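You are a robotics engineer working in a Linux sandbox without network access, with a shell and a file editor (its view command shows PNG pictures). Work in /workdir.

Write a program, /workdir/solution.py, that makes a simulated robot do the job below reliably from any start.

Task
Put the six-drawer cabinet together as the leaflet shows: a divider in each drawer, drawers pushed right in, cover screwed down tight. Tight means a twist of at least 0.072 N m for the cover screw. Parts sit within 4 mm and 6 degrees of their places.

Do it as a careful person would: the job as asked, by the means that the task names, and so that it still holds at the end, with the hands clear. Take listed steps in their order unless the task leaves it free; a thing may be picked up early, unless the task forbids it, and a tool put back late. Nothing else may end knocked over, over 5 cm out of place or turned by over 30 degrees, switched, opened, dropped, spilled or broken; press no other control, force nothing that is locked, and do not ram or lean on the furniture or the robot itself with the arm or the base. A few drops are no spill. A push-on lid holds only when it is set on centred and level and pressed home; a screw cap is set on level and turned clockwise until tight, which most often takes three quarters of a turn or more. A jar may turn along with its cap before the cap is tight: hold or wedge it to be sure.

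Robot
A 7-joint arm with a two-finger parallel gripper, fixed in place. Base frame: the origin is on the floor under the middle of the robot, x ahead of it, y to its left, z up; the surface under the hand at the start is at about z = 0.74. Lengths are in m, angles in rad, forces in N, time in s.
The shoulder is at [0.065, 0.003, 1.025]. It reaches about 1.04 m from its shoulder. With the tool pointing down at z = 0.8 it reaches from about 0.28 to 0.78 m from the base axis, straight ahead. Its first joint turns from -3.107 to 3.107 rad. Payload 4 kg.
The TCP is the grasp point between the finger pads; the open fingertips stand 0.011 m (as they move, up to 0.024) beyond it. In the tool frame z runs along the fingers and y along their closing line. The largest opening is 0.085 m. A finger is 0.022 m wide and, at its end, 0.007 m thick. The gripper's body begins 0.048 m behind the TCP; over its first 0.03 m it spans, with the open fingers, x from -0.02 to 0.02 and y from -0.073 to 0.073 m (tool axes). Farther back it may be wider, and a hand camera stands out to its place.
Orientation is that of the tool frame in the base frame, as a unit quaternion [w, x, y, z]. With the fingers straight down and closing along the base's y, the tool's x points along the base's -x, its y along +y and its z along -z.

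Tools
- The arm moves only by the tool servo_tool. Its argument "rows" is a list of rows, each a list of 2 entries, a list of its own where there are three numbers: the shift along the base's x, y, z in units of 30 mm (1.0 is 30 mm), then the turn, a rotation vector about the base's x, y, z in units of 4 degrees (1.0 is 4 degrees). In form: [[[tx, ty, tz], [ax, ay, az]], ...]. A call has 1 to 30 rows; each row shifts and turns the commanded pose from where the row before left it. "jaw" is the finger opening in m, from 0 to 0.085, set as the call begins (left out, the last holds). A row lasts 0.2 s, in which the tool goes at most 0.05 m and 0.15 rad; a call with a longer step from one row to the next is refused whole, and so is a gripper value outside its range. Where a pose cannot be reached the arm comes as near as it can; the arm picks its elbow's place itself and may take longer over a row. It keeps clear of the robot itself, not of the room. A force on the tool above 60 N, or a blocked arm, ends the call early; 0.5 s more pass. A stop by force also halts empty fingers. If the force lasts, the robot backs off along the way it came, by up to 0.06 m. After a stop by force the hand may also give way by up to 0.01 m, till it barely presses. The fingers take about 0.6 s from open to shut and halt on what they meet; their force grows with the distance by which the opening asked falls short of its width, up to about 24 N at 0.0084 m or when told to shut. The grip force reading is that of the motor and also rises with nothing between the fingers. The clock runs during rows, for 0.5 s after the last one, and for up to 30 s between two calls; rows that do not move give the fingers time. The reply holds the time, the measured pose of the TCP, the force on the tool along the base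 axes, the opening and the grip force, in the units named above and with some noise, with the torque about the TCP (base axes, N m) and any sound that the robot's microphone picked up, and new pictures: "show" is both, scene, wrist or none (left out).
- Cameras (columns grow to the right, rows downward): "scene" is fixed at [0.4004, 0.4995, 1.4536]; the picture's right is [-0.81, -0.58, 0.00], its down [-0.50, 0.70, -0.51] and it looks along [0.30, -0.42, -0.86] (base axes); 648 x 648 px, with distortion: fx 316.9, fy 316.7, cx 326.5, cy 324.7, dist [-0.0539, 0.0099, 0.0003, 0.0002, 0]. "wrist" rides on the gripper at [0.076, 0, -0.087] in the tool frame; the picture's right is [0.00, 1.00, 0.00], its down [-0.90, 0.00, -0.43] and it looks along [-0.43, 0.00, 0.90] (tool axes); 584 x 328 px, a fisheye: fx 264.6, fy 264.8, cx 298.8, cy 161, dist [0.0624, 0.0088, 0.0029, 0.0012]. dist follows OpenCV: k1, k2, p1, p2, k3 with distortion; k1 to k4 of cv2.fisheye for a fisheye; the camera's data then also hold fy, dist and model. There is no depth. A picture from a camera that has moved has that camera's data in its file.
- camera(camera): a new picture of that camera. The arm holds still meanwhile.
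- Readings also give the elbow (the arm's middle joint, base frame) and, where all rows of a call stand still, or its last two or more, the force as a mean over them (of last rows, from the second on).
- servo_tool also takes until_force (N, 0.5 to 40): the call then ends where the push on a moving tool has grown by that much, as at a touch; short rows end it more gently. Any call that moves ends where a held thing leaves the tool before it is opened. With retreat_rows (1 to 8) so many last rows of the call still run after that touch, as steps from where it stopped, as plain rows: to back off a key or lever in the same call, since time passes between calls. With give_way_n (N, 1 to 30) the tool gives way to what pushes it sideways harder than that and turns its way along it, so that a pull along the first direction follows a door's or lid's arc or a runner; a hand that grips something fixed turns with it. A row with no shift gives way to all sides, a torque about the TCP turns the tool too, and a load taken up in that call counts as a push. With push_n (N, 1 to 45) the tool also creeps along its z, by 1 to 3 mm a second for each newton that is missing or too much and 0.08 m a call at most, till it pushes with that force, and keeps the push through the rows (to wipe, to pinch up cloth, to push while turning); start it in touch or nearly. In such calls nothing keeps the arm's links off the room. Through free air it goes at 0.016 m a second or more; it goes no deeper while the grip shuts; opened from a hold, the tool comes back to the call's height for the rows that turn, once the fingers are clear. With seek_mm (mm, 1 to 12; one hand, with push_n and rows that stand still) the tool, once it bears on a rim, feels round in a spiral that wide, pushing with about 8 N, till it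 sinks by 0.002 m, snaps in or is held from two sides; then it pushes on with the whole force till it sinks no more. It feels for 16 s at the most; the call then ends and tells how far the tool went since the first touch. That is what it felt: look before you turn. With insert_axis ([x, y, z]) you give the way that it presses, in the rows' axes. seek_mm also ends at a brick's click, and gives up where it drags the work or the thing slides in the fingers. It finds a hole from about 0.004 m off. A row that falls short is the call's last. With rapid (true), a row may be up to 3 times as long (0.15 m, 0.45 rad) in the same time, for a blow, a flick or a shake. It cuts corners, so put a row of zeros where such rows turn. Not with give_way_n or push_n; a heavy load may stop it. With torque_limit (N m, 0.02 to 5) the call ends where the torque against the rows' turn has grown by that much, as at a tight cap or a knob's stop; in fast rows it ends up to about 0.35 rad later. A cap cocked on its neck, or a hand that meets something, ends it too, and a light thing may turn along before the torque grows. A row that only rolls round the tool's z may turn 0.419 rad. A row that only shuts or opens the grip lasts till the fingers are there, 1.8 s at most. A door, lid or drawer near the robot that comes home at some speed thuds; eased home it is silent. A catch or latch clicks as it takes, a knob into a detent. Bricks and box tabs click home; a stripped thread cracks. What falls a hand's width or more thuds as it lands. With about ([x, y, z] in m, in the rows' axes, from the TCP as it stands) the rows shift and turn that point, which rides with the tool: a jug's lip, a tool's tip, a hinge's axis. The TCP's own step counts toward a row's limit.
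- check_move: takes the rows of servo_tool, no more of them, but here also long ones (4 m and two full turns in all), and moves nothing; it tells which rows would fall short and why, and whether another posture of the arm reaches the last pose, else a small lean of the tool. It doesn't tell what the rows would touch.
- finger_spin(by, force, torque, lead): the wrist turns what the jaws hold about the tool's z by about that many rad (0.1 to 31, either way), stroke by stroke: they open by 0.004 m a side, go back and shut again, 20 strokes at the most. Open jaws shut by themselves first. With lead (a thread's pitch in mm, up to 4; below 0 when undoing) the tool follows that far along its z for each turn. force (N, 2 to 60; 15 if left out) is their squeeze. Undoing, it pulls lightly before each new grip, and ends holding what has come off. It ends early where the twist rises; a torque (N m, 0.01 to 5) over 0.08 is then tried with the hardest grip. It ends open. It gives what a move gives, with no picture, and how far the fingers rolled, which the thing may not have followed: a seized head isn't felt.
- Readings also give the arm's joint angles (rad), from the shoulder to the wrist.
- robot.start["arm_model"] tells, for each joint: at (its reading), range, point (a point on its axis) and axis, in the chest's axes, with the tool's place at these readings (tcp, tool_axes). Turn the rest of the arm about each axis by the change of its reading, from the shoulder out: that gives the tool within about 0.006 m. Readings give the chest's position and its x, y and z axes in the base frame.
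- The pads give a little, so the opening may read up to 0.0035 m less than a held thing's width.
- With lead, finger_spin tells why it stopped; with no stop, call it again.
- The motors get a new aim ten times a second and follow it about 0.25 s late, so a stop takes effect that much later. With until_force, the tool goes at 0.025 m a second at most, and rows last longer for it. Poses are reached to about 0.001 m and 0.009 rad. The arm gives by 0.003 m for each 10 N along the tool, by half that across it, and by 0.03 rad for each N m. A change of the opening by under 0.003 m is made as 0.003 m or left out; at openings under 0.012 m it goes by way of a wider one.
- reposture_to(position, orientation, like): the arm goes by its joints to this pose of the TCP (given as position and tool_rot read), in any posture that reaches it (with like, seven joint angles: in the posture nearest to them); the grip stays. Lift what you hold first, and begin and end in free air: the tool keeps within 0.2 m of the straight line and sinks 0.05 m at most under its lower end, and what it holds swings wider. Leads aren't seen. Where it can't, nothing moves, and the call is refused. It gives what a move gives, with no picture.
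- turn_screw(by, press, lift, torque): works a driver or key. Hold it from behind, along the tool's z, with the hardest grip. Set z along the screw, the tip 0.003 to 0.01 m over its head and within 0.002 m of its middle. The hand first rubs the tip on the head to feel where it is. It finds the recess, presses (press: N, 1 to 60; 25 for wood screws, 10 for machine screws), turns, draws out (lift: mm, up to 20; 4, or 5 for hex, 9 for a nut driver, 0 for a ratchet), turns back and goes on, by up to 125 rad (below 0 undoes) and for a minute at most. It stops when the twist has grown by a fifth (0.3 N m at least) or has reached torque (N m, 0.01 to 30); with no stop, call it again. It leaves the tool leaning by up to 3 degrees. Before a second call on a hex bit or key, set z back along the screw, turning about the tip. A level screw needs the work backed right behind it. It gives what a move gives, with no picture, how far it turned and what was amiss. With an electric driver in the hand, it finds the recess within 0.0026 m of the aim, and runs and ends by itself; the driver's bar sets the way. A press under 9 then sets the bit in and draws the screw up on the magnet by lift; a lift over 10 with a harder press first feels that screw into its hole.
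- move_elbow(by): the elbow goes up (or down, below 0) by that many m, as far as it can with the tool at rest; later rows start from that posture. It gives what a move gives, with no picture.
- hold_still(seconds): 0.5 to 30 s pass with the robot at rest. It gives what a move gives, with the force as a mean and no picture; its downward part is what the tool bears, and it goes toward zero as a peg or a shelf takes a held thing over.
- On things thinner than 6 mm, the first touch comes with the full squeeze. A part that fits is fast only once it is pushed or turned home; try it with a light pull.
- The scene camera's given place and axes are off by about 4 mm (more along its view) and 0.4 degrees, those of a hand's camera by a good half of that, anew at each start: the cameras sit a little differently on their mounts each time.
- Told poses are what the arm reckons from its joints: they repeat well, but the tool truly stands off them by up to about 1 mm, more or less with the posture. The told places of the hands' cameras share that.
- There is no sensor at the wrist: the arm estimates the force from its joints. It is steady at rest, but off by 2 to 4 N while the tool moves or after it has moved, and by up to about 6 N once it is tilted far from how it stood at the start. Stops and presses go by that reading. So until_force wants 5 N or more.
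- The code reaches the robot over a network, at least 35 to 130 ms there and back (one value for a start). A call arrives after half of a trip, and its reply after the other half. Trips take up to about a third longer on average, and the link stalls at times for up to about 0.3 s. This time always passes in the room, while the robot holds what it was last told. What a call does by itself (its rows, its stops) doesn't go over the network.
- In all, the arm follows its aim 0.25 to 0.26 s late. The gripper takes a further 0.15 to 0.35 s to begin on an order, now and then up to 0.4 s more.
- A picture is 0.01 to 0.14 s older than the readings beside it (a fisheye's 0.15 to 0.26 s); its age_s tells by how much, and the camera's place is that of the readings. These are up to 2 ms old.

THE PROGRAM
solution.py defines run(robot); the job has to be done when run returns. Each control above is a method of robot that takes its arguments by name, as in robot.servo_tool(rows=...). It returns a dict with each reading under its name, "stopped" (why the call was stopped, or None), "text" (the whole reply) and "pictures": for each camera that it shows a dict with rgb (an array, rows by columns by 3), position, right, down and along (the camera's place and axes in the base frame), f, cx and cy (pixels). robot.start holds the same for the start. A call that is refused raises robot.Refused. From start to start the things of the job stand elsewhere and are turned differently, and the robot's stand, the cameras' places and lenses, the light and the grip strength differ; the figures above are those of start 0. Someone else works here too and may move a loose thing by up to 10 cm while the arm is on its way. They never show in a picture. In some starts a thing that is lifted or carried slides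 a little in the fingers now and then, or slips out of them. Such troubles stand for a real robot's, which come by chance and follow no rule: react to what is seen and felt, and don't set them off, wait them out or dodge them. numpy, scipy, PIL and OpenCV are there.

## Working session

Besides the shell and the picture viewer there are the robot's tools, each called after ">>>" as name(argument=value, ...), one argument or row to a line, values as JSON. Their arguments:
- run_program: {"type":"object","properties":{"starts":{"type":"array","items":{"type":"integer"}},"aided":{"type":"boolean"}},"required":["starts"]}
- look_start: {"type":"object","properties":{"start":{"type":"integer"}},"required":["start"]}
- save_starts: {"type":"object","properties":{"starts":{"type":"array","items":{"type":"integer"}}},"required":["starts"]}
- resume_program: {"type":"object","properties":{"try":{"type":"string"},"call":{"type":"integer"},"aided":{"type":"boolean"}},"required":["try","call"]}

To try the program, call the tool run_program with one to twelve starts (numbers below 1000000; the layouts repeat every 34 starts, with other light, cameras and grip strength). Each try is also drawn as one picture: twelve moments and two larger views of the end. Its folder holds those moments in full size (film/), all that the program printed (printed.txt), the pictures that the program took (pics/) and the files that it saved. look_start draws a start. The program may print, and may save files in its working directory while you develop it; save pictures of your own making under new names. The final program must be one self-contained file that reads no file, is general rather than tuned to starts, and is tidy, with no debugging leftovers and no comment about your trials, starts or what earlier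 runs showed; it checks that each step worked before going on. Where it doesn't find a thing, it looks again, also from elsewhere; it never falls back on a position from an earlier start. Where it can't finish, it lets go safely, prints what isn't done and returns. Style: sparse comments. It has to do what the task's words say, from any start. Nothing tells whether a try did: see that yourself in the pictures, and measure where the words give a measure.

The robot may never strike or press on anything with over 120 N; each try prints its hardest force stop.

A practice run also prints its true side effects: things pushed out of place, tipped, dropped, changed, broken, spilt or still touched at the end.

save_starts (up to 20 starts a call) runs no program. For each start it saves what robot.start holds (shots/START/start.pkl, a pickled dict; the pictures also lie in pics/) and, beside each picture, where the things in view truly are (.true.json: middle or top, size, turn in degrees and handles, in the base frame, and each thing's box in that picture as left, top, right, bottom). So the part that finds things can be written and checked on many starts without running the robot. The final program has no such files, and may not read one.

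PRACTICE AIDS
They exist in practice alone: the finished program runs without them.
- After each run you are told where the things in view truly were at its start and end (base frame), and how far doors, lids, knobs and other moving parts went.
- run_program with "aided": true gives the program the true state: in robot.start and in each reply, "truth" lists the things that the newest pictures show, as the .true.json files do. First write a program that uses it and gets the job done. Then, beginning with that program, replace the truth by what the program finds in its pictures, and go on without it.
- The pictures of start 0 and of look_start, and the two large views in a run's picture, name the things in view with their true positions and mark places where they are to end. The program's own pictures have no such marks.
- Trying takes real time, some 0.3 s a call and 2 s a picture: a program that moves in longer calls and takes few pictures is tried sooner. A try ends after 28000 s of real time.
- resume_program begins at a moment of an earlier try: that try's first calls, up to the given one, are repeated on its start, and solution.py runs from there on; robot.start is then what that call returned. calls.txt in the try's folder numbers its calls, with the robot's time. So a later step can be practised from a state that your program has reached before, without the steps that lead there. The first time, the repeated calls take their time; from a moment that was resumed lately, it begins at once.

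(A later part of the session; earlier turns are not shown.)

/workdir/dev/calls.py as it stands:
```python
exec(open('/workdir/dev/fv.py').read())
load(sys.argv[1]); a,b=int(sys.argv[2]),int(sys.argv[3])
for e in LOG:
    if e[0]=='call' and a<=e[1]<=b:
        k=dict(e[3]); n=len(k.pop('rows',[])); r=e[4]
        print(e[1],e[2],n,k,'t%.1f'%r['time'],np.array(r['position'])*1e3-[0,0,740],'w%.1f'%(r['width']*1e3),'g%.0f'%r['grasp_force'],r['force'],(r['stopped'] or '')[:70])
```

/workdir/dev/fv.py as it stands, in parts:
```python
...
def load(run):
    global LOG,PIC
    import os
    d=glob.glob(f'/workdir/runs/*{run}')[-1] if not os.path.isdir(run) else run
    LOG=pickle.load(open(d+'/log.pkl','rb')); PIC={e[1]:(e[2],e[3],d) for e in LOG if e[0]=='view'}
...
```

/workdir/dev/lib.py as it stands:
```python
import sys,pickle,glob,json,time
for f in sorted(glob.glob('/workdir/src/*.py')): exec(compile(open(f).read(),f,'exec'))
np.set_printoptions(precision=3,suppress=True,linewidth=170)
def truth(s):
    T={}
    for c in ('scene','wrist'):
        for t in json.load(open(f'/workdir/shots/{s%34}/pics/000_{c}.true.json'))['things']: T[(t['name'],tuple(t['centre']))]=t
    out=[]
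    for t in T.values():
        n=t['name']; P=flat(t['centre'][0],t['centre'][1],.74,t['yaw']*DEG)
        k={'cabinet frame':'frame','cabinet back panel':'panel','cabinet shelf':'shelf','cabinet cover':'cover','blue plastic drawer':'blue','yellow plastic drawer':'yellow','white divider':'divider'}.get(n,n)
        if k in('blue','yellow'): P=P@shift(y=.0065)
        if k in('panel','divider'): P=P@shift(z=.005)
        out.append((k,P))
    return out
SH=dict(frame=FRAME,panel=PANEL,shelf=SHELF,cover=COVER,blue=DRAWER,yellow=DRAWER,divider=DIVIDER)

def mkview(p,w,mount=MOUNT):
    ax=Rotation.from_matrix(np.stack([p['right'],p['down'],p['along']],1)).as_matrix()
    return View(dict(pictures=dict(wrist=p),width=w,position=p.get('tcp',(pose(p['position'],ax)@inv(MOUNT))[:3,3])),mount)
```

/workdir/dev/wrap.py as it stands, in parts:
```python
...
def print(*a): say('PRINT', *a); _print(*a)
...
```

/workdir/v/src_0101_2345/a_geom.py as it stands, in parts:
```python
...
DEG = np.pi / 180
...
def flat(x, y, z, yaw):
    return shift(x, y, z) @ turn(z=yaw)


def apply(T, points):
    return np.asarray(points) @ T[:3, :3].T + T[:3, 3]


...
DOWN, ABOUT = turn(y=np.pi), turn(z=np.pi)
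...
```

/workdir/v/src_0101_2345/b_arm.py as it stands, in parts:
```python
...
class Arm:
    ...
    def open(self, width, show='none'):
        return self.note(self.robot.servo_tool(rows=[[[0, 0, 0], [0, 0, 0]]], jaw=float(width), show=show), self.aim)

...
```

```bash
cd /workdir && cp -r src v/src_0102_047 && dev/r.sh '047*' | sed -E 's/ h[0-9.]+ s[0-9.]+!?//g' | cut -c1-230
```

```text
== 047_start109
[bac] [blu] T47:91 [blu] [blu] [div] T108:80 [div] [div] [she] [yel] [yel] [yel] [div] [div] [div] [cov] ly0.84 [scr] ly0.79 taps2 ly0.69 ly0.85 <418 transfer screw 0 w16 c0.29 (300, 0)> [scr] ly0.92 ly0.89 <434 transfer screw 0 w
  547  1812 PRINT The cabinet is assembled. 
  547  1812 cpu 136 MB 293
== 047_start112
[bac] [blu] [blu] [blu] [div] [div] [div] [she] [yel] [yel] <206 transfer yellow drawer 0 w52 c0.12 (0, 255, 1)> [yel] [yel] T236:129 T250:128 [div] [div] [div] [cov] ly0.86 <340 transfer screw 0 w8 c0.09 (0, 1)> [scr] ly0.83 T348
 585 !! screw_in the screw cannot be taken ly0.86 [scr] ly0.83 taps5 
  728  2126 PRINT The cabinet is assembled. 
  728  2126 cpu 136 MB 305
== 047_start113
[bac] [blu] 
 40 !! take the blue drawer is not taken 
 57 LOCATE 174 blue drawer at [682.4, 343.7, 755.9] up [-0.0, -0.0, 1.0] merit 0.67  [blu] [blu] [blu] [div] [div] [div] [she] [yel] [yel] <213 transfer yellow drawer 0 w3 c0.12 (6, 210, 0)> [yel] [yel] [div] [div] [div] [cov] [sc
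  522  1753 PRINT The cabinet is assembled. 
  522  1753 cpu 200 MB 662
== 047_start114
[bac] [blu] [blu] [blu] [div] [div] T134:56 [div] [she] [yel] [yel] <225 transfer yellow drawer 0 w3 c0.16 (3, 285, 0)> [yel] [yel] [div] [div] [div] T297:93 [cov] [scr] taps8 ly0.87 [scr] ly0.81 taps1 
  545  1623 PRINT The cabinet is assembled. 
  545  1623 cpu 69 MB 282
== 047_start115
[bac] T31:158 [blu] [blu] 
 63 ! servo_tool z156 stopped in row 6: the held thing left the tool; the comma 
 63 !! insert the blue drawer has slipped out 
 79 LOCATE 248 blue drawer at [377.1, 318.6, 755.7] up [0.01, 0.0, 1.0] merit 0.70  [blu] [blu] T107:91 [div] [div] [div] T164:57 [she] T187:118 [yel] [yel] <255 transfer yellow drawer 0 w3 c0.09 (6, 195, 0)> [yel] 
 261 !! take the yellow drawer is not taken 
 280 LOCATE 888 yellow drawer at [637.5, 569.2, 755.7] up [-0.0, 0.0, 1.0] merit 0.66  <293 transfer yellow drawer 0 w3 c0.12 (5, 210, 0)> [yel] [yel] [div] [div] [div] T360:95 [cov] 
 373 ! servo_tool z165 stopped in row 4: the held thing left the tool; the comma 
 373 !! insert the cover has slipped out 
 388 LOCATE 1245 cover at [380.2, -198.3, 760.5] up [-0.0, 0.0, 1.0] merit 0.83  [cov] [scr] taps15 ly0.85 <603 transfer screw 0 w13 c0.31 (30, 1)> [scr] ly0.87 ly0.87 <621 transfer screw 0 w8 c0.09 (0, 0)> [scr] ly0.86 T633:23 ly
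  704  2080 PRINT The cabinet is assembled. 
  704  2080 cpu 156 MB 723
== 047_start118
[bac] [blu] [blu] <86 transfer blue drawer 0 w3 c0.09 (6, 195, 0)> [blu] [blu] [div] [div] [div] <179 transfer shelf 0 w3 c0.13 (3, 285, 0)> [she] [she] 
 195 ! servo_tool z68 stopped in row 5: the held thing left the tool; the comman 
 196 !! take the shelf has slipped out 
 213 LOCATE 673 shelf at [731.7, -152.1, 758.3] up [-0.0, -0.0, 1.0] merit 0.67  [she] [yel] [yel] 
 256 ! servo_tool z76 stopped in row 5: the held thing left the tool; the comman 
 256 !! take the yellow drawer has slipped out 
 273 LOCATE 870 yellow drawer at [680.4, 391.6, 755.5] up [-0.01, -0.0, 1.0] merit 0.68 [yel] T289:127 T298:127 <321 transfer yellow drawer 0 w3 c0.12 (6, 150, 1)> [yel] 
 323 !! take the yellow drawer faces the other way <336 transfer yellow drawer 0 w3 c0.12 (5, 210, 0)> [yel] [yel] [div] [div] [div] [cov] [scr] taps1 ly0.7 <516 transfer screw 0 w9 c0.31 (180, 1)> [scr] ly0.88 ly0.9 [scr] ly0.84 
 535 !! take the screw is not where it was ly0.83 <566 transfer screw 0 w17 c0.41 (75, 0)> [scr] ly0.88 T574:24 ly0.91 [scr] ly0.81 
 583 !! take the screw has come to lie awkwardly ly0.81 [scr] ly0.79 taps9 
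  731  2334 PRINT The cabinet is assembled. 
  731  2334 cpu 235 MB 710
== 047_start121
[bac] [blu] <61 transfer blue drawer 0 w3 c0.15 (3, 255, 1)> [blu] [blu] <99 transfer blue drawer 0 w3 c0.12 (6, 210, 0)> [blu] [blu] [div] [div] [div] [she] [yel] T205:129 T214:129 [yel] <266 transfer yellow drawer 0 w3 c0.12 (6,
 541 !! screw_in the screw cannot be taken ly0.84 <570 transfer screw 0 w17 c0.53 (285, 1)> [scr] ly0.9 T584:26 ly0.92 [scr] ly0.84 taps1 
  682  2120 PRINT The cabinet is assembled. 
  682  2120 cpu 213 MB 292
== 047_start124
<15 transfer frame 0 w60 c0.30 (0, 255, 1)> [fra] [bac] [blu] [blu] [blu] 
 110 !! take the blue drawer is not taken 
 127 LOCATE 364 blue drawer at [762.3, 304.9, 756.2] up [-0.0, -0.0, 1.0] merit 0.70  <139 transfer blue drawer 0 w52 c0.10 (0, 285, 0)> [blu] [blu] 
 155 ! servo_tool z78 stopped in row 5: the held thing left the tool; the comman 
 155 !! take the blue drawer has slipped out 
 172 LOCATE 495 blue drawer at [714.6, 310.2, 756.0] up [0.0, -0.0, 1.0] merit 0.73  [blu] [div] [div] [div] <242 push_in blue drawer> <246 push_in blue drawer> <250 push_in blue drawer> 
 250 !! inspect a drawer does not go right in <266 push_in blue drawer> <270 push_in blue drawer> <274 push_in blue drawer> 
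 274 !! inspect a drawer does not go right in <289 push_in blue drawer> <293 push_in blue drawer> <297 push_in blue drawer> 
 297 !! inspect a drawer does not go right in <312 push_in blue drawer> <316 push_in blue drawer> <320 push_in blue drawer> 
 320 !! inspect a drawer does not go right in <335 push_in blue drawer> <339 push_in blue drawer> <343 push_in blue drawer> 
 343 !! inspect a drawer does not go right in <359 push_in blue drawer> <374 transfer shelf 0 w3 c0.35 (1, 255, 1)> [she] [she] [yel] [yel] <447 transfer yellow drawer 0 w3 c0.09 (6, 165, 1)> [yel] 
 453 ! servo_tool z113 stopped in row 1: the held thing left the tool; the comma 
 453 !! set_down the yellow drawer has slipped out 
 470 LOCATE 1532 yellow drawer at [689.3, 441.7, 756.5] up [0.01, 0.0, 1.0] merit 0.71  <483 transfer yellow drawer 0 w3 c0.16 (4, 285, 0)> [yel] 
 489 ! servo_tool z77 stopped in row 5: the held thing left the tool; the comman 
 489 !! take the yellow drawer has slipped out 
 505 LOCATE 1635 yellow drawer at [686.8, 436.7, 756.5] up [0.01, 0.01, 1.0] merit 0.68  <518 transfer yellow drawer 0 w3 c0.09 (6, 165, 0)> [yel] [yel] [div] [div] [div] [cov] [scr] taps1 ly0.79 <712 transfer screw 0 w15 c0.47 (3
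 737 ! servo_tool z34 stopped in row 3: the held thing left the tool; the comman 
 737 !! take the screw has slipped out 
 738 ! servo_tool z54 stopped in row 3: the held thing left the tool; the comman ly0.77 <768 transfer screw 0 w18 c0.45 (270, 1)> [scr] ly0.87 ly0.9 [scr] ly0.75 taps1 
  876  2926 PRINT The cabinet is assembled. 
  876  2926 cpu 260 MB 683
```

```bash
cd /workdir && cat > dev/q56.py <<'E'
exec(open('/workdir/dev/fv.py').read())
load(sys.argv[1]); a,b=int(sys.argv[2]),int(sys.argv[3])
TR={e[1]:e[2] for e in LOG if e[0]=='truth'}; F=None; last=None
for i,e in enumerate(LOG):
    if e[0]=='fit' and isinstance(e[2],str) and e[2]=='FRAME': F=e[8][0]
    if e[0]=='fit' and isinstance(e[2],str) and e[2]=='DRAWER' and a<=e[1]<=b and e[1] in TR and F is not None and e[5] is not None and e[5][1]>0.01:
        t=TR[e[1]]; tf=[x for x in t if 'frame' in x['name']]
        Ft=flat(*tf[0]['centre'][:2],F[2,3],tf[0]['yaw']*DEG)
        if Ft[:3,0]@F[:3,0]<0: Ft=Ft@ABOUT
        D=inv(F)@e[8][0]
        if e[1]!=last: print(); print(e[1],'true',' '.join('%s%s t%s'%(x['name'][8:11] if 'panel' in x['name'] else 'd',(apply(inv(Ft),x['centre'])*1e3+[0,6.5*('blue' in x['name']),0]).round(1)[:2],x['tilt']) for x in t if 'blue' in x['name'] and np.linalg.norm(apply(inv(Ft),x['centre']))<.1 or 'panel' in x['name'] and 'back' in x['name']),'| bel',end=' ')
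        last=e[1]; print('#%d'%i,(D[:2,3]*1e3).round(1),'%.2f'%e[8][1],end=' ')
E
python dev/q56.py 047_start124 230 365 | cut -c1-260; echo; python dev/calls.py 047_start124 242 250 | cut -c1-150;  awk '$1+0>=16 && $1+0<=235' runs/047_start124/log.txt | grep "=>" | cut -c1-90
```

```text
242 true bac[-0.3 51.4] t0 d[-56.6  -0.4] t0 d[-1.1 -0.7] t0 d[56.5 -2.7] t0 | bel #731 [-56.2  -0.9] 0.69 #733 [-0.3 -0.9] 0.69 #735 [56.6 -2.4] 0.69 
246 true bac[-0.3 51.4] t0 d[-56.6  -0.4] t0 d[-1.1 -0.7] t0 d[56.5 -2.7] t0 | bel #749 [-56.2  -0.9] 0.69 #751 [-0.6 -0.7] 0.67 #753 [56.6 -2.4] 0.68 
250 true bac[-0.3 51.4] t0 d[-56.6  -0.4] t0 d[-1.1 -0.7] t0 d[56.5 -2.7] t0 | bel #767 [-56.2  -1.1] 0.68 #769 [-0.6 -1. ] 0.68 #771 [56.6 -2.6] 0.70 
266 true bac[-0.3 51.4] t0 d[-56.6  -0.4] t0 d[-1.1 -0.7] t0 d[56.5 -2.7] t0 | bel #821 [-56.4  -1.3] 0.66 #823 [-0.1 -1.2] 0.69 #825 [56.9 -2.7] 0.70 
270 true bac[-0.3 51.4] t0 d[-56.6  -0.4] t0 d[-1.1 -0.7] t0 d[56.5 -2.7] t0 | bel #839 [-57.1  -1.1] 0.69 #841 [-1.  -1.1] 0.71 #843 [56.2 -2.6] 0.64 
274 true bac[-0.3 51.4] t0 d[-56.6  -0.4] t0 d[-1.1 -0.7] t0 d[56.5 -2.7] t0 | bel #857 [-56.5  -1.1] 0.68 #859 [-0.9 -1. ] 0.71 #861 [56.5 -2.5] 0.70 
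289 true bac[-0.3 51.4] t0 d[-56.6  -0.4] t0 d[-1.1 -0.7] t0 d[56.5 -2.7] t0 | bel #909 [-56.5  -1. ] 0.68 #911 [-0.8 -0.9] 0.68 #913 [56.5 -2.5] 0.68 
293 true bac[-0.3 51.4] t0 d[-56.6  -0.4] t0 d[-1.1 -0.7] t0 d[56.5 -2.7] t0 | bel #927 [-56.6  -1.4] 0.68 #929 [-0.6 -1.2] 0.69 #931 [56.6 -2.9] 0.69 
297 true bac[-0.3 51.4] t0 d[-56.6  -0.4] t0 d[-1.1 -0.7] t0 d[56.5 -2.7] t0 | bel #945 [-56.   -1.1] 0.67 #947 [-0.6 -0.9] 0.70 #949 [56.7 -2.5] 0.67 
312 true bac[-0.3 51.4] t0 d[-56.6  -0.4] t0 d[-1.1 -0.7] t0 d[56.5 -2.7] t0 | bel #997 [-56.2  -1.1] 0.69 #999 [-0.7 -1. ] 0.69 #1001 [56.6 -2.5] 0.69 
316 true bac[-0.3 51.4] t0 d[-56.6  -0.4] t0 d[-1.1 -0.7] t0 d[56.5 -2.7] t0 | bel #1015 [-56.7  -1.5] 0.66 #1017 [-0.8 -1.2] 0.69 #1019 [56.5 -2.9] 0.69 
320 true bac[-0.3 51.4] t0 d[-56.6  -0.4] t0 d[-1.1 -0.7] t0 d[56.5 -2.7] t0 | bel #1033 [-56.3  -1. ] 0.68 #1035 [-0.8 -0.9] 0.70 #1037 [56.6 -2.5] 0.69 
335 true bac[-0.3 51.4] t0 d[-56.6  -0.4] t0 d[-1.1 -0.7] t0 d[56.5 -2.7] t0 | bel #1085 [-56.4  -1.3] 0.67 #1087 [-0.6 -1.2] 0.68 #1089 [56.7 -2.9] 0.70 
339 true bac[-0.3 51.4] t0 d[-56.6  -0.4] t0 d[-1.1 -0.7] t0 d[56.5 -2.7] t0 | bel #1103 [-56.1  -1.1] 0.69 #1105 [-0.4 -1. ] 0.68 #1107 [56.7 -2.5] 0.70 
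343 true bac[-0.3 51.4] t0 d[-56.6  -0.4] t0 d[-1.1 -0.7] t0 d[56.5 -2.7] t0 | bel #1121 [-56.   -1.1] 0.64 #1123 [-0.5 -0.9] 0.67 #1125 [56.7 -2.4] 0.69 
359 true bac[-0.3 51.4] t0 d[-56.6  -0.4] t0 d[-1.1 -0.7] t0 d[56.5 -2.7] t0 | bel #1175 [-56.6  -1.2] 0.68 #1177 [-0.7 -1.1] 0.70 #1179 [56.6 -2.8] 0.69 
363 true bac[-0.3 51.4] t0 d[-56.6  -0.4] t0 d[-1.1 -0.7] t0 d[56.5 -2.7] t0 | bel #1193 [-56.   -0.8] 0.69 #1195 [-0.1 -0.7] 0.67 #1197 [56.6 -2.1] 0.70 

242 servo_tool 8 {'show': 'wrist', 'jaw': 0.05} t628.8 [698.8  19.2 141. ] w50.0 g0 [1.3, -0.9, 0.0] 
243 servo_tool 30 {'show': 'none', 'jaw': 0.05} t636.2 [695.   -3.1 219.4] w50.0 g0 [-0.4, -0.6, 0.2] 
244 servo_tool 8 {'show': 'wrist', 'jaw': 0.05} t638.4 [697.7  -5.8 152.1] w50.0 g0 [0.2, -0.3, -1.1] 
245 servo_tool 30 {'show': 'none', 'jaw': 0.05} t645.0 [697.3  16.8 218.8] w50.0 g0 [1.2, -0.5, 0.0] 
246 servo_tool 8 {'show': 'wrist', 'jaw': 0.05} t647.1 [699.6  19.7 141.9] w50.0 g0 [0.3, -1.7, 1.0] 
247 servo_tool 30 {'show': 'none', 'jaw': 0.05} t654.4 [695.4  -2.5 220. ] w50.0 g0 [0.1, 0.3, 1.1] 
248 servo_tool 8 {'show': 'wrist', 'jaw': 0.05} t656.6 [696.9  -6.1 152.7] w50.0 g0 [0.5, -0.5, -0.6] 
249 servo_tool 30 {'show': 'none', 'jaw': 0.05} t663.2 [696.4  16.7 219.1] w50.0 g0 [0.2, -0.8, 0.0] 
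250 servo_tool 8 {'show': 'wrist', 'jaw': 0.05} t665.3 [698.3  19.6 141.1] w50.0 g0 [1.0, -0.6, 0.4] 
  56   166   =>  back panel (0.8 51.9 15.6 | -0.0 0.0 0.0)
  82   214   =>  blue drawer (-56.7 -0.6 15.6 | -0.0 0.0 0.2)
 104   255   =>  blue drawer (-0.6 -0.4 15.6 | -0.0 0.0 -0.2)
 188   521   =>  blue drawer (56.7 -1.4 15.6 | -0.0 0.0 -0.1)
 203   553   =>  divider (-56.9 -0.3 18.9 | 0.0 0.0 -0.0)
 224   585   =>  divider (-0.7 -0.8 18.9 | 0.0 -0.0 -0.5)
```

```bash
cd /workdir && awk '$1+0>=173 && $1+0<=241' runs/047_start124/log.txt | grep -vE "DIVIDER|RACK|whole|end |FRAME" | cut -c1-100 | head -40; python dev/calls.py 047_start124 183 189 | cut -c1-150; grep -h "=>.*drawer" runs/04[467]*/log.txt | awk '{print $7}' | sort -n | uniq -c | awk '{printf "%s:%s ",$2,$1}'
```

```text
 173   491    fit 501 DRAWER (-0.1 -0.7 -0.0 | -0.0 -0.0 0.1) 0.79/365
 173   491    facing DRAWER 0.28
 176   495    HELD 509 DRAWER (-0.2 0.0 -0.3 | -0.1 0.1 -0.1) 0.75/262
 177   497 insert frame  
 179   506    HELD 517 DRAWER (0.0 0.1 0.2 | 0.2 -0.0 -0.0) 0.80/270
 180   510    HELD 523 DRAWER (0.1 -0.0 -0.2 | -0.1 -0.1 0.0) 0.79/271
 181   510    settle 0.20 -> 0.20 in 0
 183   513    HELD 533 DRAWER (-0.1 -0.0 0.1 | -0.0 -0.0 -0.0) 0.76/231
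 185   516    HELD 539 DRAWER (-0.1 0.1 0.2 | 0.1 0.3 0.2) 0.66/222
 186   518 release frame
 188   521    fit 549 DRAWER (-0.3 -1.1 -0.0 | -0.0 0.0 -0.1) 0.57/312
 188   521   =>  blue drawer (56.7 -1.4 15.6 | -0.0 0.0 -0.1)
 188   521 take divider w3 c0.00 None
 194   538 insert blue drawer  
 195   541    fit 574 DRAWER (0.0 0.1 -0.0 | 0.0 0.0 -0.0) 0.73/314
 196   544    fit 580 DRAWER (-0.2 0.1 0.0 | 0.0 0.0 -0.1) 0.73/256
 197   545    settle 0.27 -> 0.27 in 0
 201   550 release blue drawer
 203   553    fit 601 DRAWER (0.1 0.0 0.0 | 0.0 -0.0 -0.0) 0.74/278
 203   553   =>  divider (-56.9 -0.3 18.9 | 0.0 0.0 -0.0)
 203   553 take divider w3 c0.00 None
 208   564 insert blue drawer  
 209   567    fit 625 DRAWER (-0.1 -0.1 -0.0 | 0.0 -0.0 -0.1) 0.79/316
 210   570    fit 631 DRAWER (-0.3 -0.0 0.0 | 0.0 -0.0 -0.1) 0.76/242
 218   576    settle 0.59 -> 0.36 in 7
 222   582 release blue drawer
 224   585    fit 666 DRAWER (0.3 0.1 -0.0 | 0.0 -0.0 -0.0) 0.72/279
 224   585   =>  divider (-0.7 -0.8 18.9 | 0.0 -0.0 -0.5)
 224   585 take divider w3 c0.00 None
 229   595 insert blue drawer  
 231   604    fit 692 DRAWER (0.1 -0.3 -0.0 | -0.0 0.0 -0.3) 0.66/305
 232   608    fit 698 DRAWER (-0.0 -0.0 -0.0 | -0.0 0.0 0.2) 0.59/235
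 233   608    settle 0.32 -> 0.32 in 0
 237   614 release blue drawer
 239   617    fit 719 DRAWER (0.0 -0.1 -0.0 | -0.0 0.0 0.0) 0.59/272
 239   617   =>  divider (57.1 -1.8 18.9 | -0.0 0.0 0.1)
 239   617 inspect 
183 servo_tool 2 {'show': 'wrist'} t513.0 [748.7  10.2  86.5] w2.7 g34 [0.6, 0.4, 0.2] 
184 servo_tool 7 {'show': 'none', 'until_force': 7} t515.3 [748.1  10.1  58.4] w2.7 g34 [0.6, -0.2, -0.3] 
185 servo_tool 2 {'show': 'wrist'} t516.2 [748.1  10.   58.7] w2.7 g34 [0.6, 0.0, -0.4] 
186 servo_tool 4 {'show': 'none', 'until_force': 6} t517.9 [744.4  10.4  59.6] w2.7 g34 [0.8, -0.2, -0.9] 
187 servo_tool 1 {'jaw': 0.014600000000000002, 'show': 'none'} t519.0 [744.4  10.2  59.4] w14.8 g0 [1.1, 0.5, -0.4] 
188 servo_tool 6 {'show': 'wrist'} t520.8 [744.7  10.7 109.2] w14.8 g0 [0.1, -0.1, -0.4] 
189 servo_tool 30 {'show': 'none', 'jaw': 0.018} t527.5 [607.6  93.2 220.3] w18.0 g0 [-0.1, -0.4, -1.0] 
-2.0:1 -1.9:1 -1.8:1 -1.7:1 -1.6:2 -1.5:1 -1.4:2 -1.3:2 -1.2:3 -1.1:1 -1.0:9 -0.9:7 -0.8:7 -0.7:8 -0.6:10 -0.5:13 -0.4:14 -0.3:12 -0.2:11 -0.1:8 -0.0:2 0.0:4 0.1:5 0.2:1 0.3:2 1.0:1 
```

```bash
cd /workdir; ls; cat build.sh; wc -l src/*.py; cat src/g_job.py
```

```text
build.sh
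dev
pics
runs
shots
solution.py
src
start0
v
#!/bin/bash
# build.sh final | dev [extra.py]
cd /workdir
if [ "$1" = final ]; then cat src/*.py > solution.py; else (cat src/*.py; echo "VERBOSE = ${V:-0}"; cat dev/wrap.py $2) > solution.py; fi
python -c "import ast;ast.parse(open('solution.py').read())" && wc -l solution.py
   203 src/a_geom.py
   156 src/b_arm.py
   226 src/c_parts.py
   454 src/d_sight.py
   128 src/e_map.py
   674 src/f_cell.py
   304 src/g_job.py
  2145 total


# ---------------------------------------------------------------- the job

class Job(Bench):
    def __init__(self, robot):
        super().__init__(robot)
        self.step, self.due, self.hauls = 'finding the parts', None, 0
        self.screw, self.tight, self.blanks, self.searches = Part('screw'), [], [], 0

    def recover(self, trouble):
        """Frees the hand, finds out how things stand, and sets fallen parts right."""
        if self.held and self.held.kind.holder and self.origin:
            self.put_back()
        elif self.held:
            self.lay_down()
        elif self.arm.tool[2, 3] < self.height + 0.15:
            self.move(self.arm.within_reach(self.arm.aim @ shift(z=-0.04)), pace=0.01)
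        for screw in self.named('screw'):
            if not screw.fitted:
                screw.rest_on(None)
                self.parts.remove(screw)
        if not isinstance(trouble, Slid):
            self.survey()
        if self.due:
            self.adopt(*self.due)
        for part in sorted(self.parts, key=lambda part: -part.centre[2]):
            self.tidy(part)

    def adopt(self, part, base, seat):
        """Counts a part as fitted if it has dropped right into the seat that it was bound for."""
        place = base.pose @ seat
        if part.fallen and {part, base} <= set(self.parts) and part.shape.apart(place, part.pose) < 0.0028:
            halves = [np.eye(4)] + [ABOUT] * part.kind.even
            if part.kind.holder or any(gap(place @ half, part.pose)[1] < 0.1 for half in halves):
                part.fallen = False
                part.move_to(place)
                part.rest_on(base)

    def bring_frame(self):
        """Moves the empty frame nearer if the arm would not reach all over it."""
        if self.hauls < 3 and not self.frame.load and not self.roomy(self.frame.pose, 0.012):
            self.hauls += 1
            self.fetch(self.frame, lambda T: 0 if self.roomy(T, 0.025) else 1 if self.roomy(T, 0.015) else np.inf)

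    def pick(self, loose, base, seats):
        """Takes the handiest of the loose parts so that it can go to one of the seats on the base; gives that seat."""
        ways = self.ways_to(loose[0], [base.pose @ seat for seat in seats])
        ways = [(cost, grip, inv(base.pose) @ end) for cost, grip, end in ways]
        for _ in range(3 * bool(ways)):
            cost, grip, seat, part = min(((*self.choose(part, part.pose, ways), part) for part in loose),
                                         key=lambda option: (option[0], self.arm.kin.polar(option[3].centre)[0]))
            if cost < 3:
                self.take(part, grip)
                return seat
            if part.shape is not SCREW:
                self.survey()
            least = min([way[0] for way in ways if way[1].suits(part.kind.stances[0][0], 0)], default=0)
            self.fetch(part, lambda place: 3 * (self.choose(part, place, ways)[0] - least))
        raise Mishap('the %s cannot be taken' % loose[0].name)

    def install(self, name, base, meant, depth, push=0):
        for part in base.load:
            if part.name == name and gap(base.pose @ meant, part.pose)[0] < 0.025:
                return part
        self.step = 'fitting a %s into the %s' % (name, base.name)
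        loose = [part for part in self.named(name) if not part.fitted]
        if not loose or base not in self.parts:
            raise Mishap('no %s is to be seen' % (base.name if loose else name))
        self.bring_frame()
        seat = self.pick(loose, base, [meant] + [meant @ ABOUT] * KINDS[name].even)
        part = self.held
        self.due = (part, base, shift(y=push) @ meant) if part.shape is not COVER else None
        self.insert(base, seat, depth)
        if push:
            self.move(self.tool_for(base.pose @ shift(y=push, z=0.0005) @ seat), pace=0.002, rest=1, until_force=6)
        self.release(base)
        part.move_to(base.pose @ shift(y=push) @ meant)
        view = self.look(shift(z=0.05) @ self.arm.aim, pace=0.015)
        self.measure(base, view, slack(2, 2, 0.5, rz=1.5))
        if self.refine(part, view, slack(1.5, 3, 0, rz=1.5)) < 0.35:
            self.lose(part, 'does not sit right')
        return part

    def fill(self, name, base, floor):
        """Fits a row of drawers, each right back to the panel, and then their dividers."""
        y = DRAWER_HOME - (inv(self.frame.pose) @ base.pose)[1, 3]
        drawers = [self.install(name, base, shift(x, y - 0.0042, floor), 0.034, 0.0042) for x in BAYS]
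        for drawer in drawers:
            self.install('divider', drawer, shift(z=0.0033), 0.0287)
        return drawers

    def push_in(self, drawer):
        """Pushes a drawer in by its knob with shut fingers."""
        home = inv(self.frame.pose) @ drawer.pose
        start, home[1, 3] = home[1, 3], DRAWER_HOME + 0.001
        knob = shift(0, -0.063, 0.006)
        ways = [(lean / 50, Grip(knob @ turn(x=lean * DEG) @ flat(0, -0.011, 0, yaw * DEG) @ DOWN, 0, 0), None)
                for lean in (0, 10, 20, 30) for yaw in (90, 270)]
        cost, grip, _ = self.choose(drawer, self.frame.pose @ shift(y=start - home[1, 3] - 0.008) @ home, ways)
        if cost < 3:
            before, goal = (self.frame.pose @ shift(y=y) @ home @ grip.pose for y in (start - home[1, 3] - 0.008, 0))
            self.go(*self.route(before @ shift(z=-0.055)), jaw=0)
            self.go(before, pace=0.005, until_force=8)
            self.move(goal, pace=0.002, rest=1, until_force=7)
            self.go(before, before @ shift(z=-0.055), pace=0.01)

    def inspect(self, drawers):
        """Looks a row over before it is covered: dividers in place, drawers right in."""
        for _ in range(3):
            views = self.eyes_on(drawers[1].centre, 0.22)
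            self.measure(self.frame, views[-1], slack(5, 5, 0.5, rz=3))
            for drawer in drawers:
                for part in drawer.family():
                    doubt = slack(1.5, 12, 0, rz=2) if part is drawer else slack(1, 1, 0, rz=1)
                    T, share, _ = fit(part.shape, part.pose, views, doubt, others=self.near(part))
                    if share < 0.35:
                        self.lose(part, 'is out of its place')
                    part.move_to(T)
            out = [drawer for drawer in drawers if (inv(self.frame.pose) @ drawer.pose)[1, 3] < DRAWER_HOME - 0.002]
            if not out:
                return
            for drawer in out:
                self.push_in(drawer)
        raise Mishap('a drawer does not go right in')

    def find_screw(self):
        """The pose of a loose screw and its holder: one that stands in the rack, or else one that lies somewhere."""
        for rack in self.named('rack'):
            views = self.eyes_on(apply(rack.pose, (0, 0.127, 0.02)), 0.18)
            self.measure(rack, views[-1], slack(5, 5, 0.5, rz=3))
            for x in (-0.018, 0.018):
                T, share = screw_in_hole(views, rack.pose @ shift(x, 0.127, 0.0062))
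                top = apply(T, [(0.002 * np.cos(a), 0.002 * np.sin(a), 0.0175) for a in range(6)])
                if share > 0.35 and np.mean([view.colours(top, self.tone) != COLOURS.index('wood') for view in views]) > 0.7:
                    return T, rack
        self.survey()
        taken = np.any([footprint(part.shape, part.pose, 0.003) for part in self.parts], 0)
        specks = self.plan.specks('table', 0, taken | ~self.workplace(0.16))
        for part in self.parts:
            if part.name in TOPS:
                z = part.pose[2, 3] + TOPS[part.name] - self.height
                plain = footprint(part.shape, part.pose)
                if part.shape is COVER:
                    face, handle = (footprint(Shape([[-x, x, -y, y, 0, 9]]), part.pose) for x, y in ((86, 54), (58, 12)))
                    plain = face & ~handle
                specks += [(0.6 * clarity, spot) for clarity, spot in self.plan.specks(part.kind.colour, z, ~plain)]
        specks.sort(key=lambda speck: -speck[0] / (1 + sum(np.linalg.norm(speck[1] - old) < 0.01 for old in self.blanks)))
        for _, spot in specks[:6]:
            T = screw_near(self.eyes_on(spot, 0.16), spot, self.tone, self.parts)
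            if T is not None:
                return T, None
            self.blanks.append(spot)
        self.searches += 1
        if self.searches % 3 == 0:
            # It may lie where the cabinet hides the table.
            behind = self.frame.centre + 0.1 * unit((self.frame.centre - self.arm.kin.shoulder) * [1, 1, 0])
            self.slide(lambda: -10 * np.linalg.norm(self.frame.centre - behind))
        raise Mishap('no screw is to be seen')

    def feel_in(self, cover, seat):
        """Taps the held screw on the cover till its tip sinks into the hole."""
        def over(rise, x=0.0, y=0.0):
            return self.tool_for(cover.pose @ shift(x, y, rise) @ seat)

        screw = self.held
        view = self.look(*self.route(over(0.03)))
        self.measure_held(view)
        self.measure(cover, view, slack(5, 5, 0.5, rz=3))
        # The first tap, beside the hole, tells how far the tip stands out.
        spiral = [0.4 * np.sqrt(i) * np.array([np.cos(2.4 * i), np.sin(2.4 * i)]) for i in range(16)]
        offsets = [(0, 7), (0, 0), (0, 0)] + spiral
        rise = 0.006
        for tap, (x, y) in enumerate(np.array(offsets) * MM):
            aim = over(rise, x, y) if rise > 0 else over(rise, 0.7 * x, 0.7 * y)
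            self.go(shift(z=max(0, aim[2, 3] - self.arm.aim[2, 3])) @ self.arm.aim, aim, pace=0.005)
            if tap:
                self.arm.settle(aim, [self.hold[:3, 3]], 0.3 * MM)
            self.move(shift(z=-rise - 0.0085) @ self.arm.aim, pace=0.001, until_force=5)
            sunk = (cover.pose @ seat)[2, 3] - screw.pose[2, 3]
            if not tap and abs(sunk) > 0.005:
                raise Mishap('the screw has shifted in the fingers')
            if sunk > 0.0053:
                return
            # Part way down, the tip stands on the frame beside the thread.
            rise = -0.0025 if tap and sunk > 0.0028 else 0.0016
            if rise > 0 and (not tap or abs(sunk) > 0.001):
                view = self.look()
                self.measure(cover, view, slack(2, 2, 0.3, rz=1))
                sight = screw.pose[:3, 3] - view.camera[:3, 3]
                T = pose(sight * sunk / sight[2]) @ screw.pose
                pivot = flat(*T[:3, 3], np.arctan2(sight[1], sight[0]))
                T, share, _ = fit(SCREW, T, [view], slack(2.5, 1, 0, 1.5, 5), pivot)
                if share < 0.3:
                    raise Mishap('the screw has shifted in the fingers')
                self.hold = inv(view.tool) @ T
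        raise Mishap('the screw does not go in')

    def over_hole(self, cover, hole, rise, swing):
        at = apply(cover.pose, hole[:3, 3])
        return tool_pose(at + rise * UP, np.pi + self.arm.kin.polar(at)[1] + swing * DEG)

    def head_height(self, cover, hole, swings):
        """How high a screw's head tops the cover at this hole, seen from these sides; None if there is none."""
        views = []
        for swing in swings:
            goal = self.arm.within_reach(self.over_hole(cover, hole, 0.045, swing))
            view = self.look(*(self.route(goal) if gap(goal, self.arm.aim)[0] > 0.05 else [goal]), jaw=0.03)
            self.measure(cover, view, slack(3, 3, 0.3, rz=1.5))
            view.camera, view.tool = inv(cover.pose @ hole) @ view.camera, inv(cover.pose @ hole) @ view.tool
            views.append(view)
        T, share, _ = fit(HEAD, shift(z=0.007), views, slack(1.5, 1.5, 5))
        return T[2, 3] if share > 0.45 else None

    def spin(self, cover, hole, rise, **how):
        """Turns the screw with the fingertips so high over the cover; tells whether its twist stopped them."""
        goal = self.over_hole(cover, hole, rise + fingertip(0.0085), -60)
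        self.go(shift(z=0.012) @ goal, jaw=0.02)
        self.go(shift(z=0.002) @ goal, pace=0.003, until_force=8)
        self.arm.settle(shift(z=0.002) @ goal, [fingertip(0.0085) * UP], 0.35 * MM)
        self.move(shift(z=goal[2, 3] - self.arm.tool[2, 3]) @ self.arm.aim, pace=0.001, until_force=6)
        stop = self.arm.note(self.robot.finger_spin(**how))['stopped'] or ''
        self.go(shift(z=0.015) @ self.arm.aim, pace=0.008, jaw=0.02)
        if 'nothing' in stop:
            raise Mishap('the fingers have missed the screw')
        return 'twist' in stop or 'too hard' in stop

    def tighten(self, screw, cover, hole):
        """Spins the screw down till its head bears on the cover and the hardest grip has twice failed to turn it on."""
        firm = 0
        for _ in range(14):
            height = self.head_height(cover, hole, (80, -80)) or self.head_height(cover, hole, (-40, 30, 110))
            if not height:
                self.lose(screw, 'does not stand in its hole')
            if height > 0.0065:
                self.spin(cover, hole, height - 0.005, by=15, lead=0.7, torque=0.1)
            else:
                stuck = self.spin(cover, hole, 0.0005, by=15 if height > 0.0037 else 7, lead=0.05, torque=0.2, force=60)
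                firm += height < (0.005 if stuck else 0.0037)
            if firm == 2:
                return
        raise Mishap('the screw does not get tight')

    def screw_in(self, cover, hole):
        self.step = 'screwing the cover down'
        screw = next((part for part in cover.load if gap(part.pose, cover.pose @ hole)[0] < 0.025), None)
        if not screw:
            screw, (place, holder) = self.screw, self.find_screw()
            screw.pose, screw.fallen = place, False
            screw.rest_on(holder)
            self.parts.append(screw)
            self.feel_in(cover, self.pick([screw], cover, [hole @ turn(z=yaw * DEG) for yaw in range(0, 360, 20)]))
            self.release(cover)
            screw.pose, self.screw = cover.pose @ hole @ shift(z=-0.009), Part('screw')
            self.go(shift(z=0.02) @ self.arm.aim, pace=0.008)
        if screw not in self.tight:
            self.tighten(screw, cover, hole)
            self.tight.append(screw)

    def assemble(self):
        """Does the leaflet's steps in their order, passing over those that are done."""
        self.install('back panel', self.frame, shift(0, 0.0515, 0.0156), 0.0724)
        base, floor = self.frame, 0.0156
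        for drawer, lid, seat, depth in [('blue drawer', 'shelf', shift(0, -0.0025, 0.0498), 0.0382),
                                         ('yellow drawer', 'cover', shift(z=0.086), 0.004)]:
            if not any(part.fitted for part in self.named(lid)):
                self.inspect(self.fill(drawer, base, floor))
            base, floor = self.install(lid, self.frame, seat, depth), 0.0035
        holes = [shift(x, 0, 0.007) for x in (-0.094, 0.094)]
        for hole in sorted(holes, key=lambda hole: -self.arm.kin.polar((base.pose @ hole)[:3, 3])[0]):
            self.screw_in(base, hole)

    def work(self):
        """Assembles, putting things right after each mishap, for as long as it gets on; gives the mishap that ended it."""
        trouble, most, patience = None, -1, 0
        while True:
            try:
                self.recover(trouble)
                return self.assemble()
            except Exception as mishap:
                trouble = mishap.with_traceback(None)
            done = sum(part.fitted for part in self.parts) + len(self.tight)
            most, patience = (done, 25) if done > most else (most, patience - 1)
            if not patience:
                return trouble

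    def withdraw(self):
        """Lets go of anything still held and takes the hand clear."""
        for step in (lambda: self.held and self.lay_down(),
                     lambda: self.go(*self.route(self.eye_on(np.r_[0.45, 0, self.height], 0.45))[:-1], jaw=0.05)):
            try:
                step()
            except (Mishap, self.robot.Refused) as mishap:
                print('Could not withdraw in good order: %s.' % mishap)


def run(robot):
    job = Job(robot)
    trouble = job.work()
    job.withdraw()
    if trouble:
        print('Not done: %s and the steps after it; %s.' % (job.step, trouble))
    else:
        print('The cabinet is assembled.')
```

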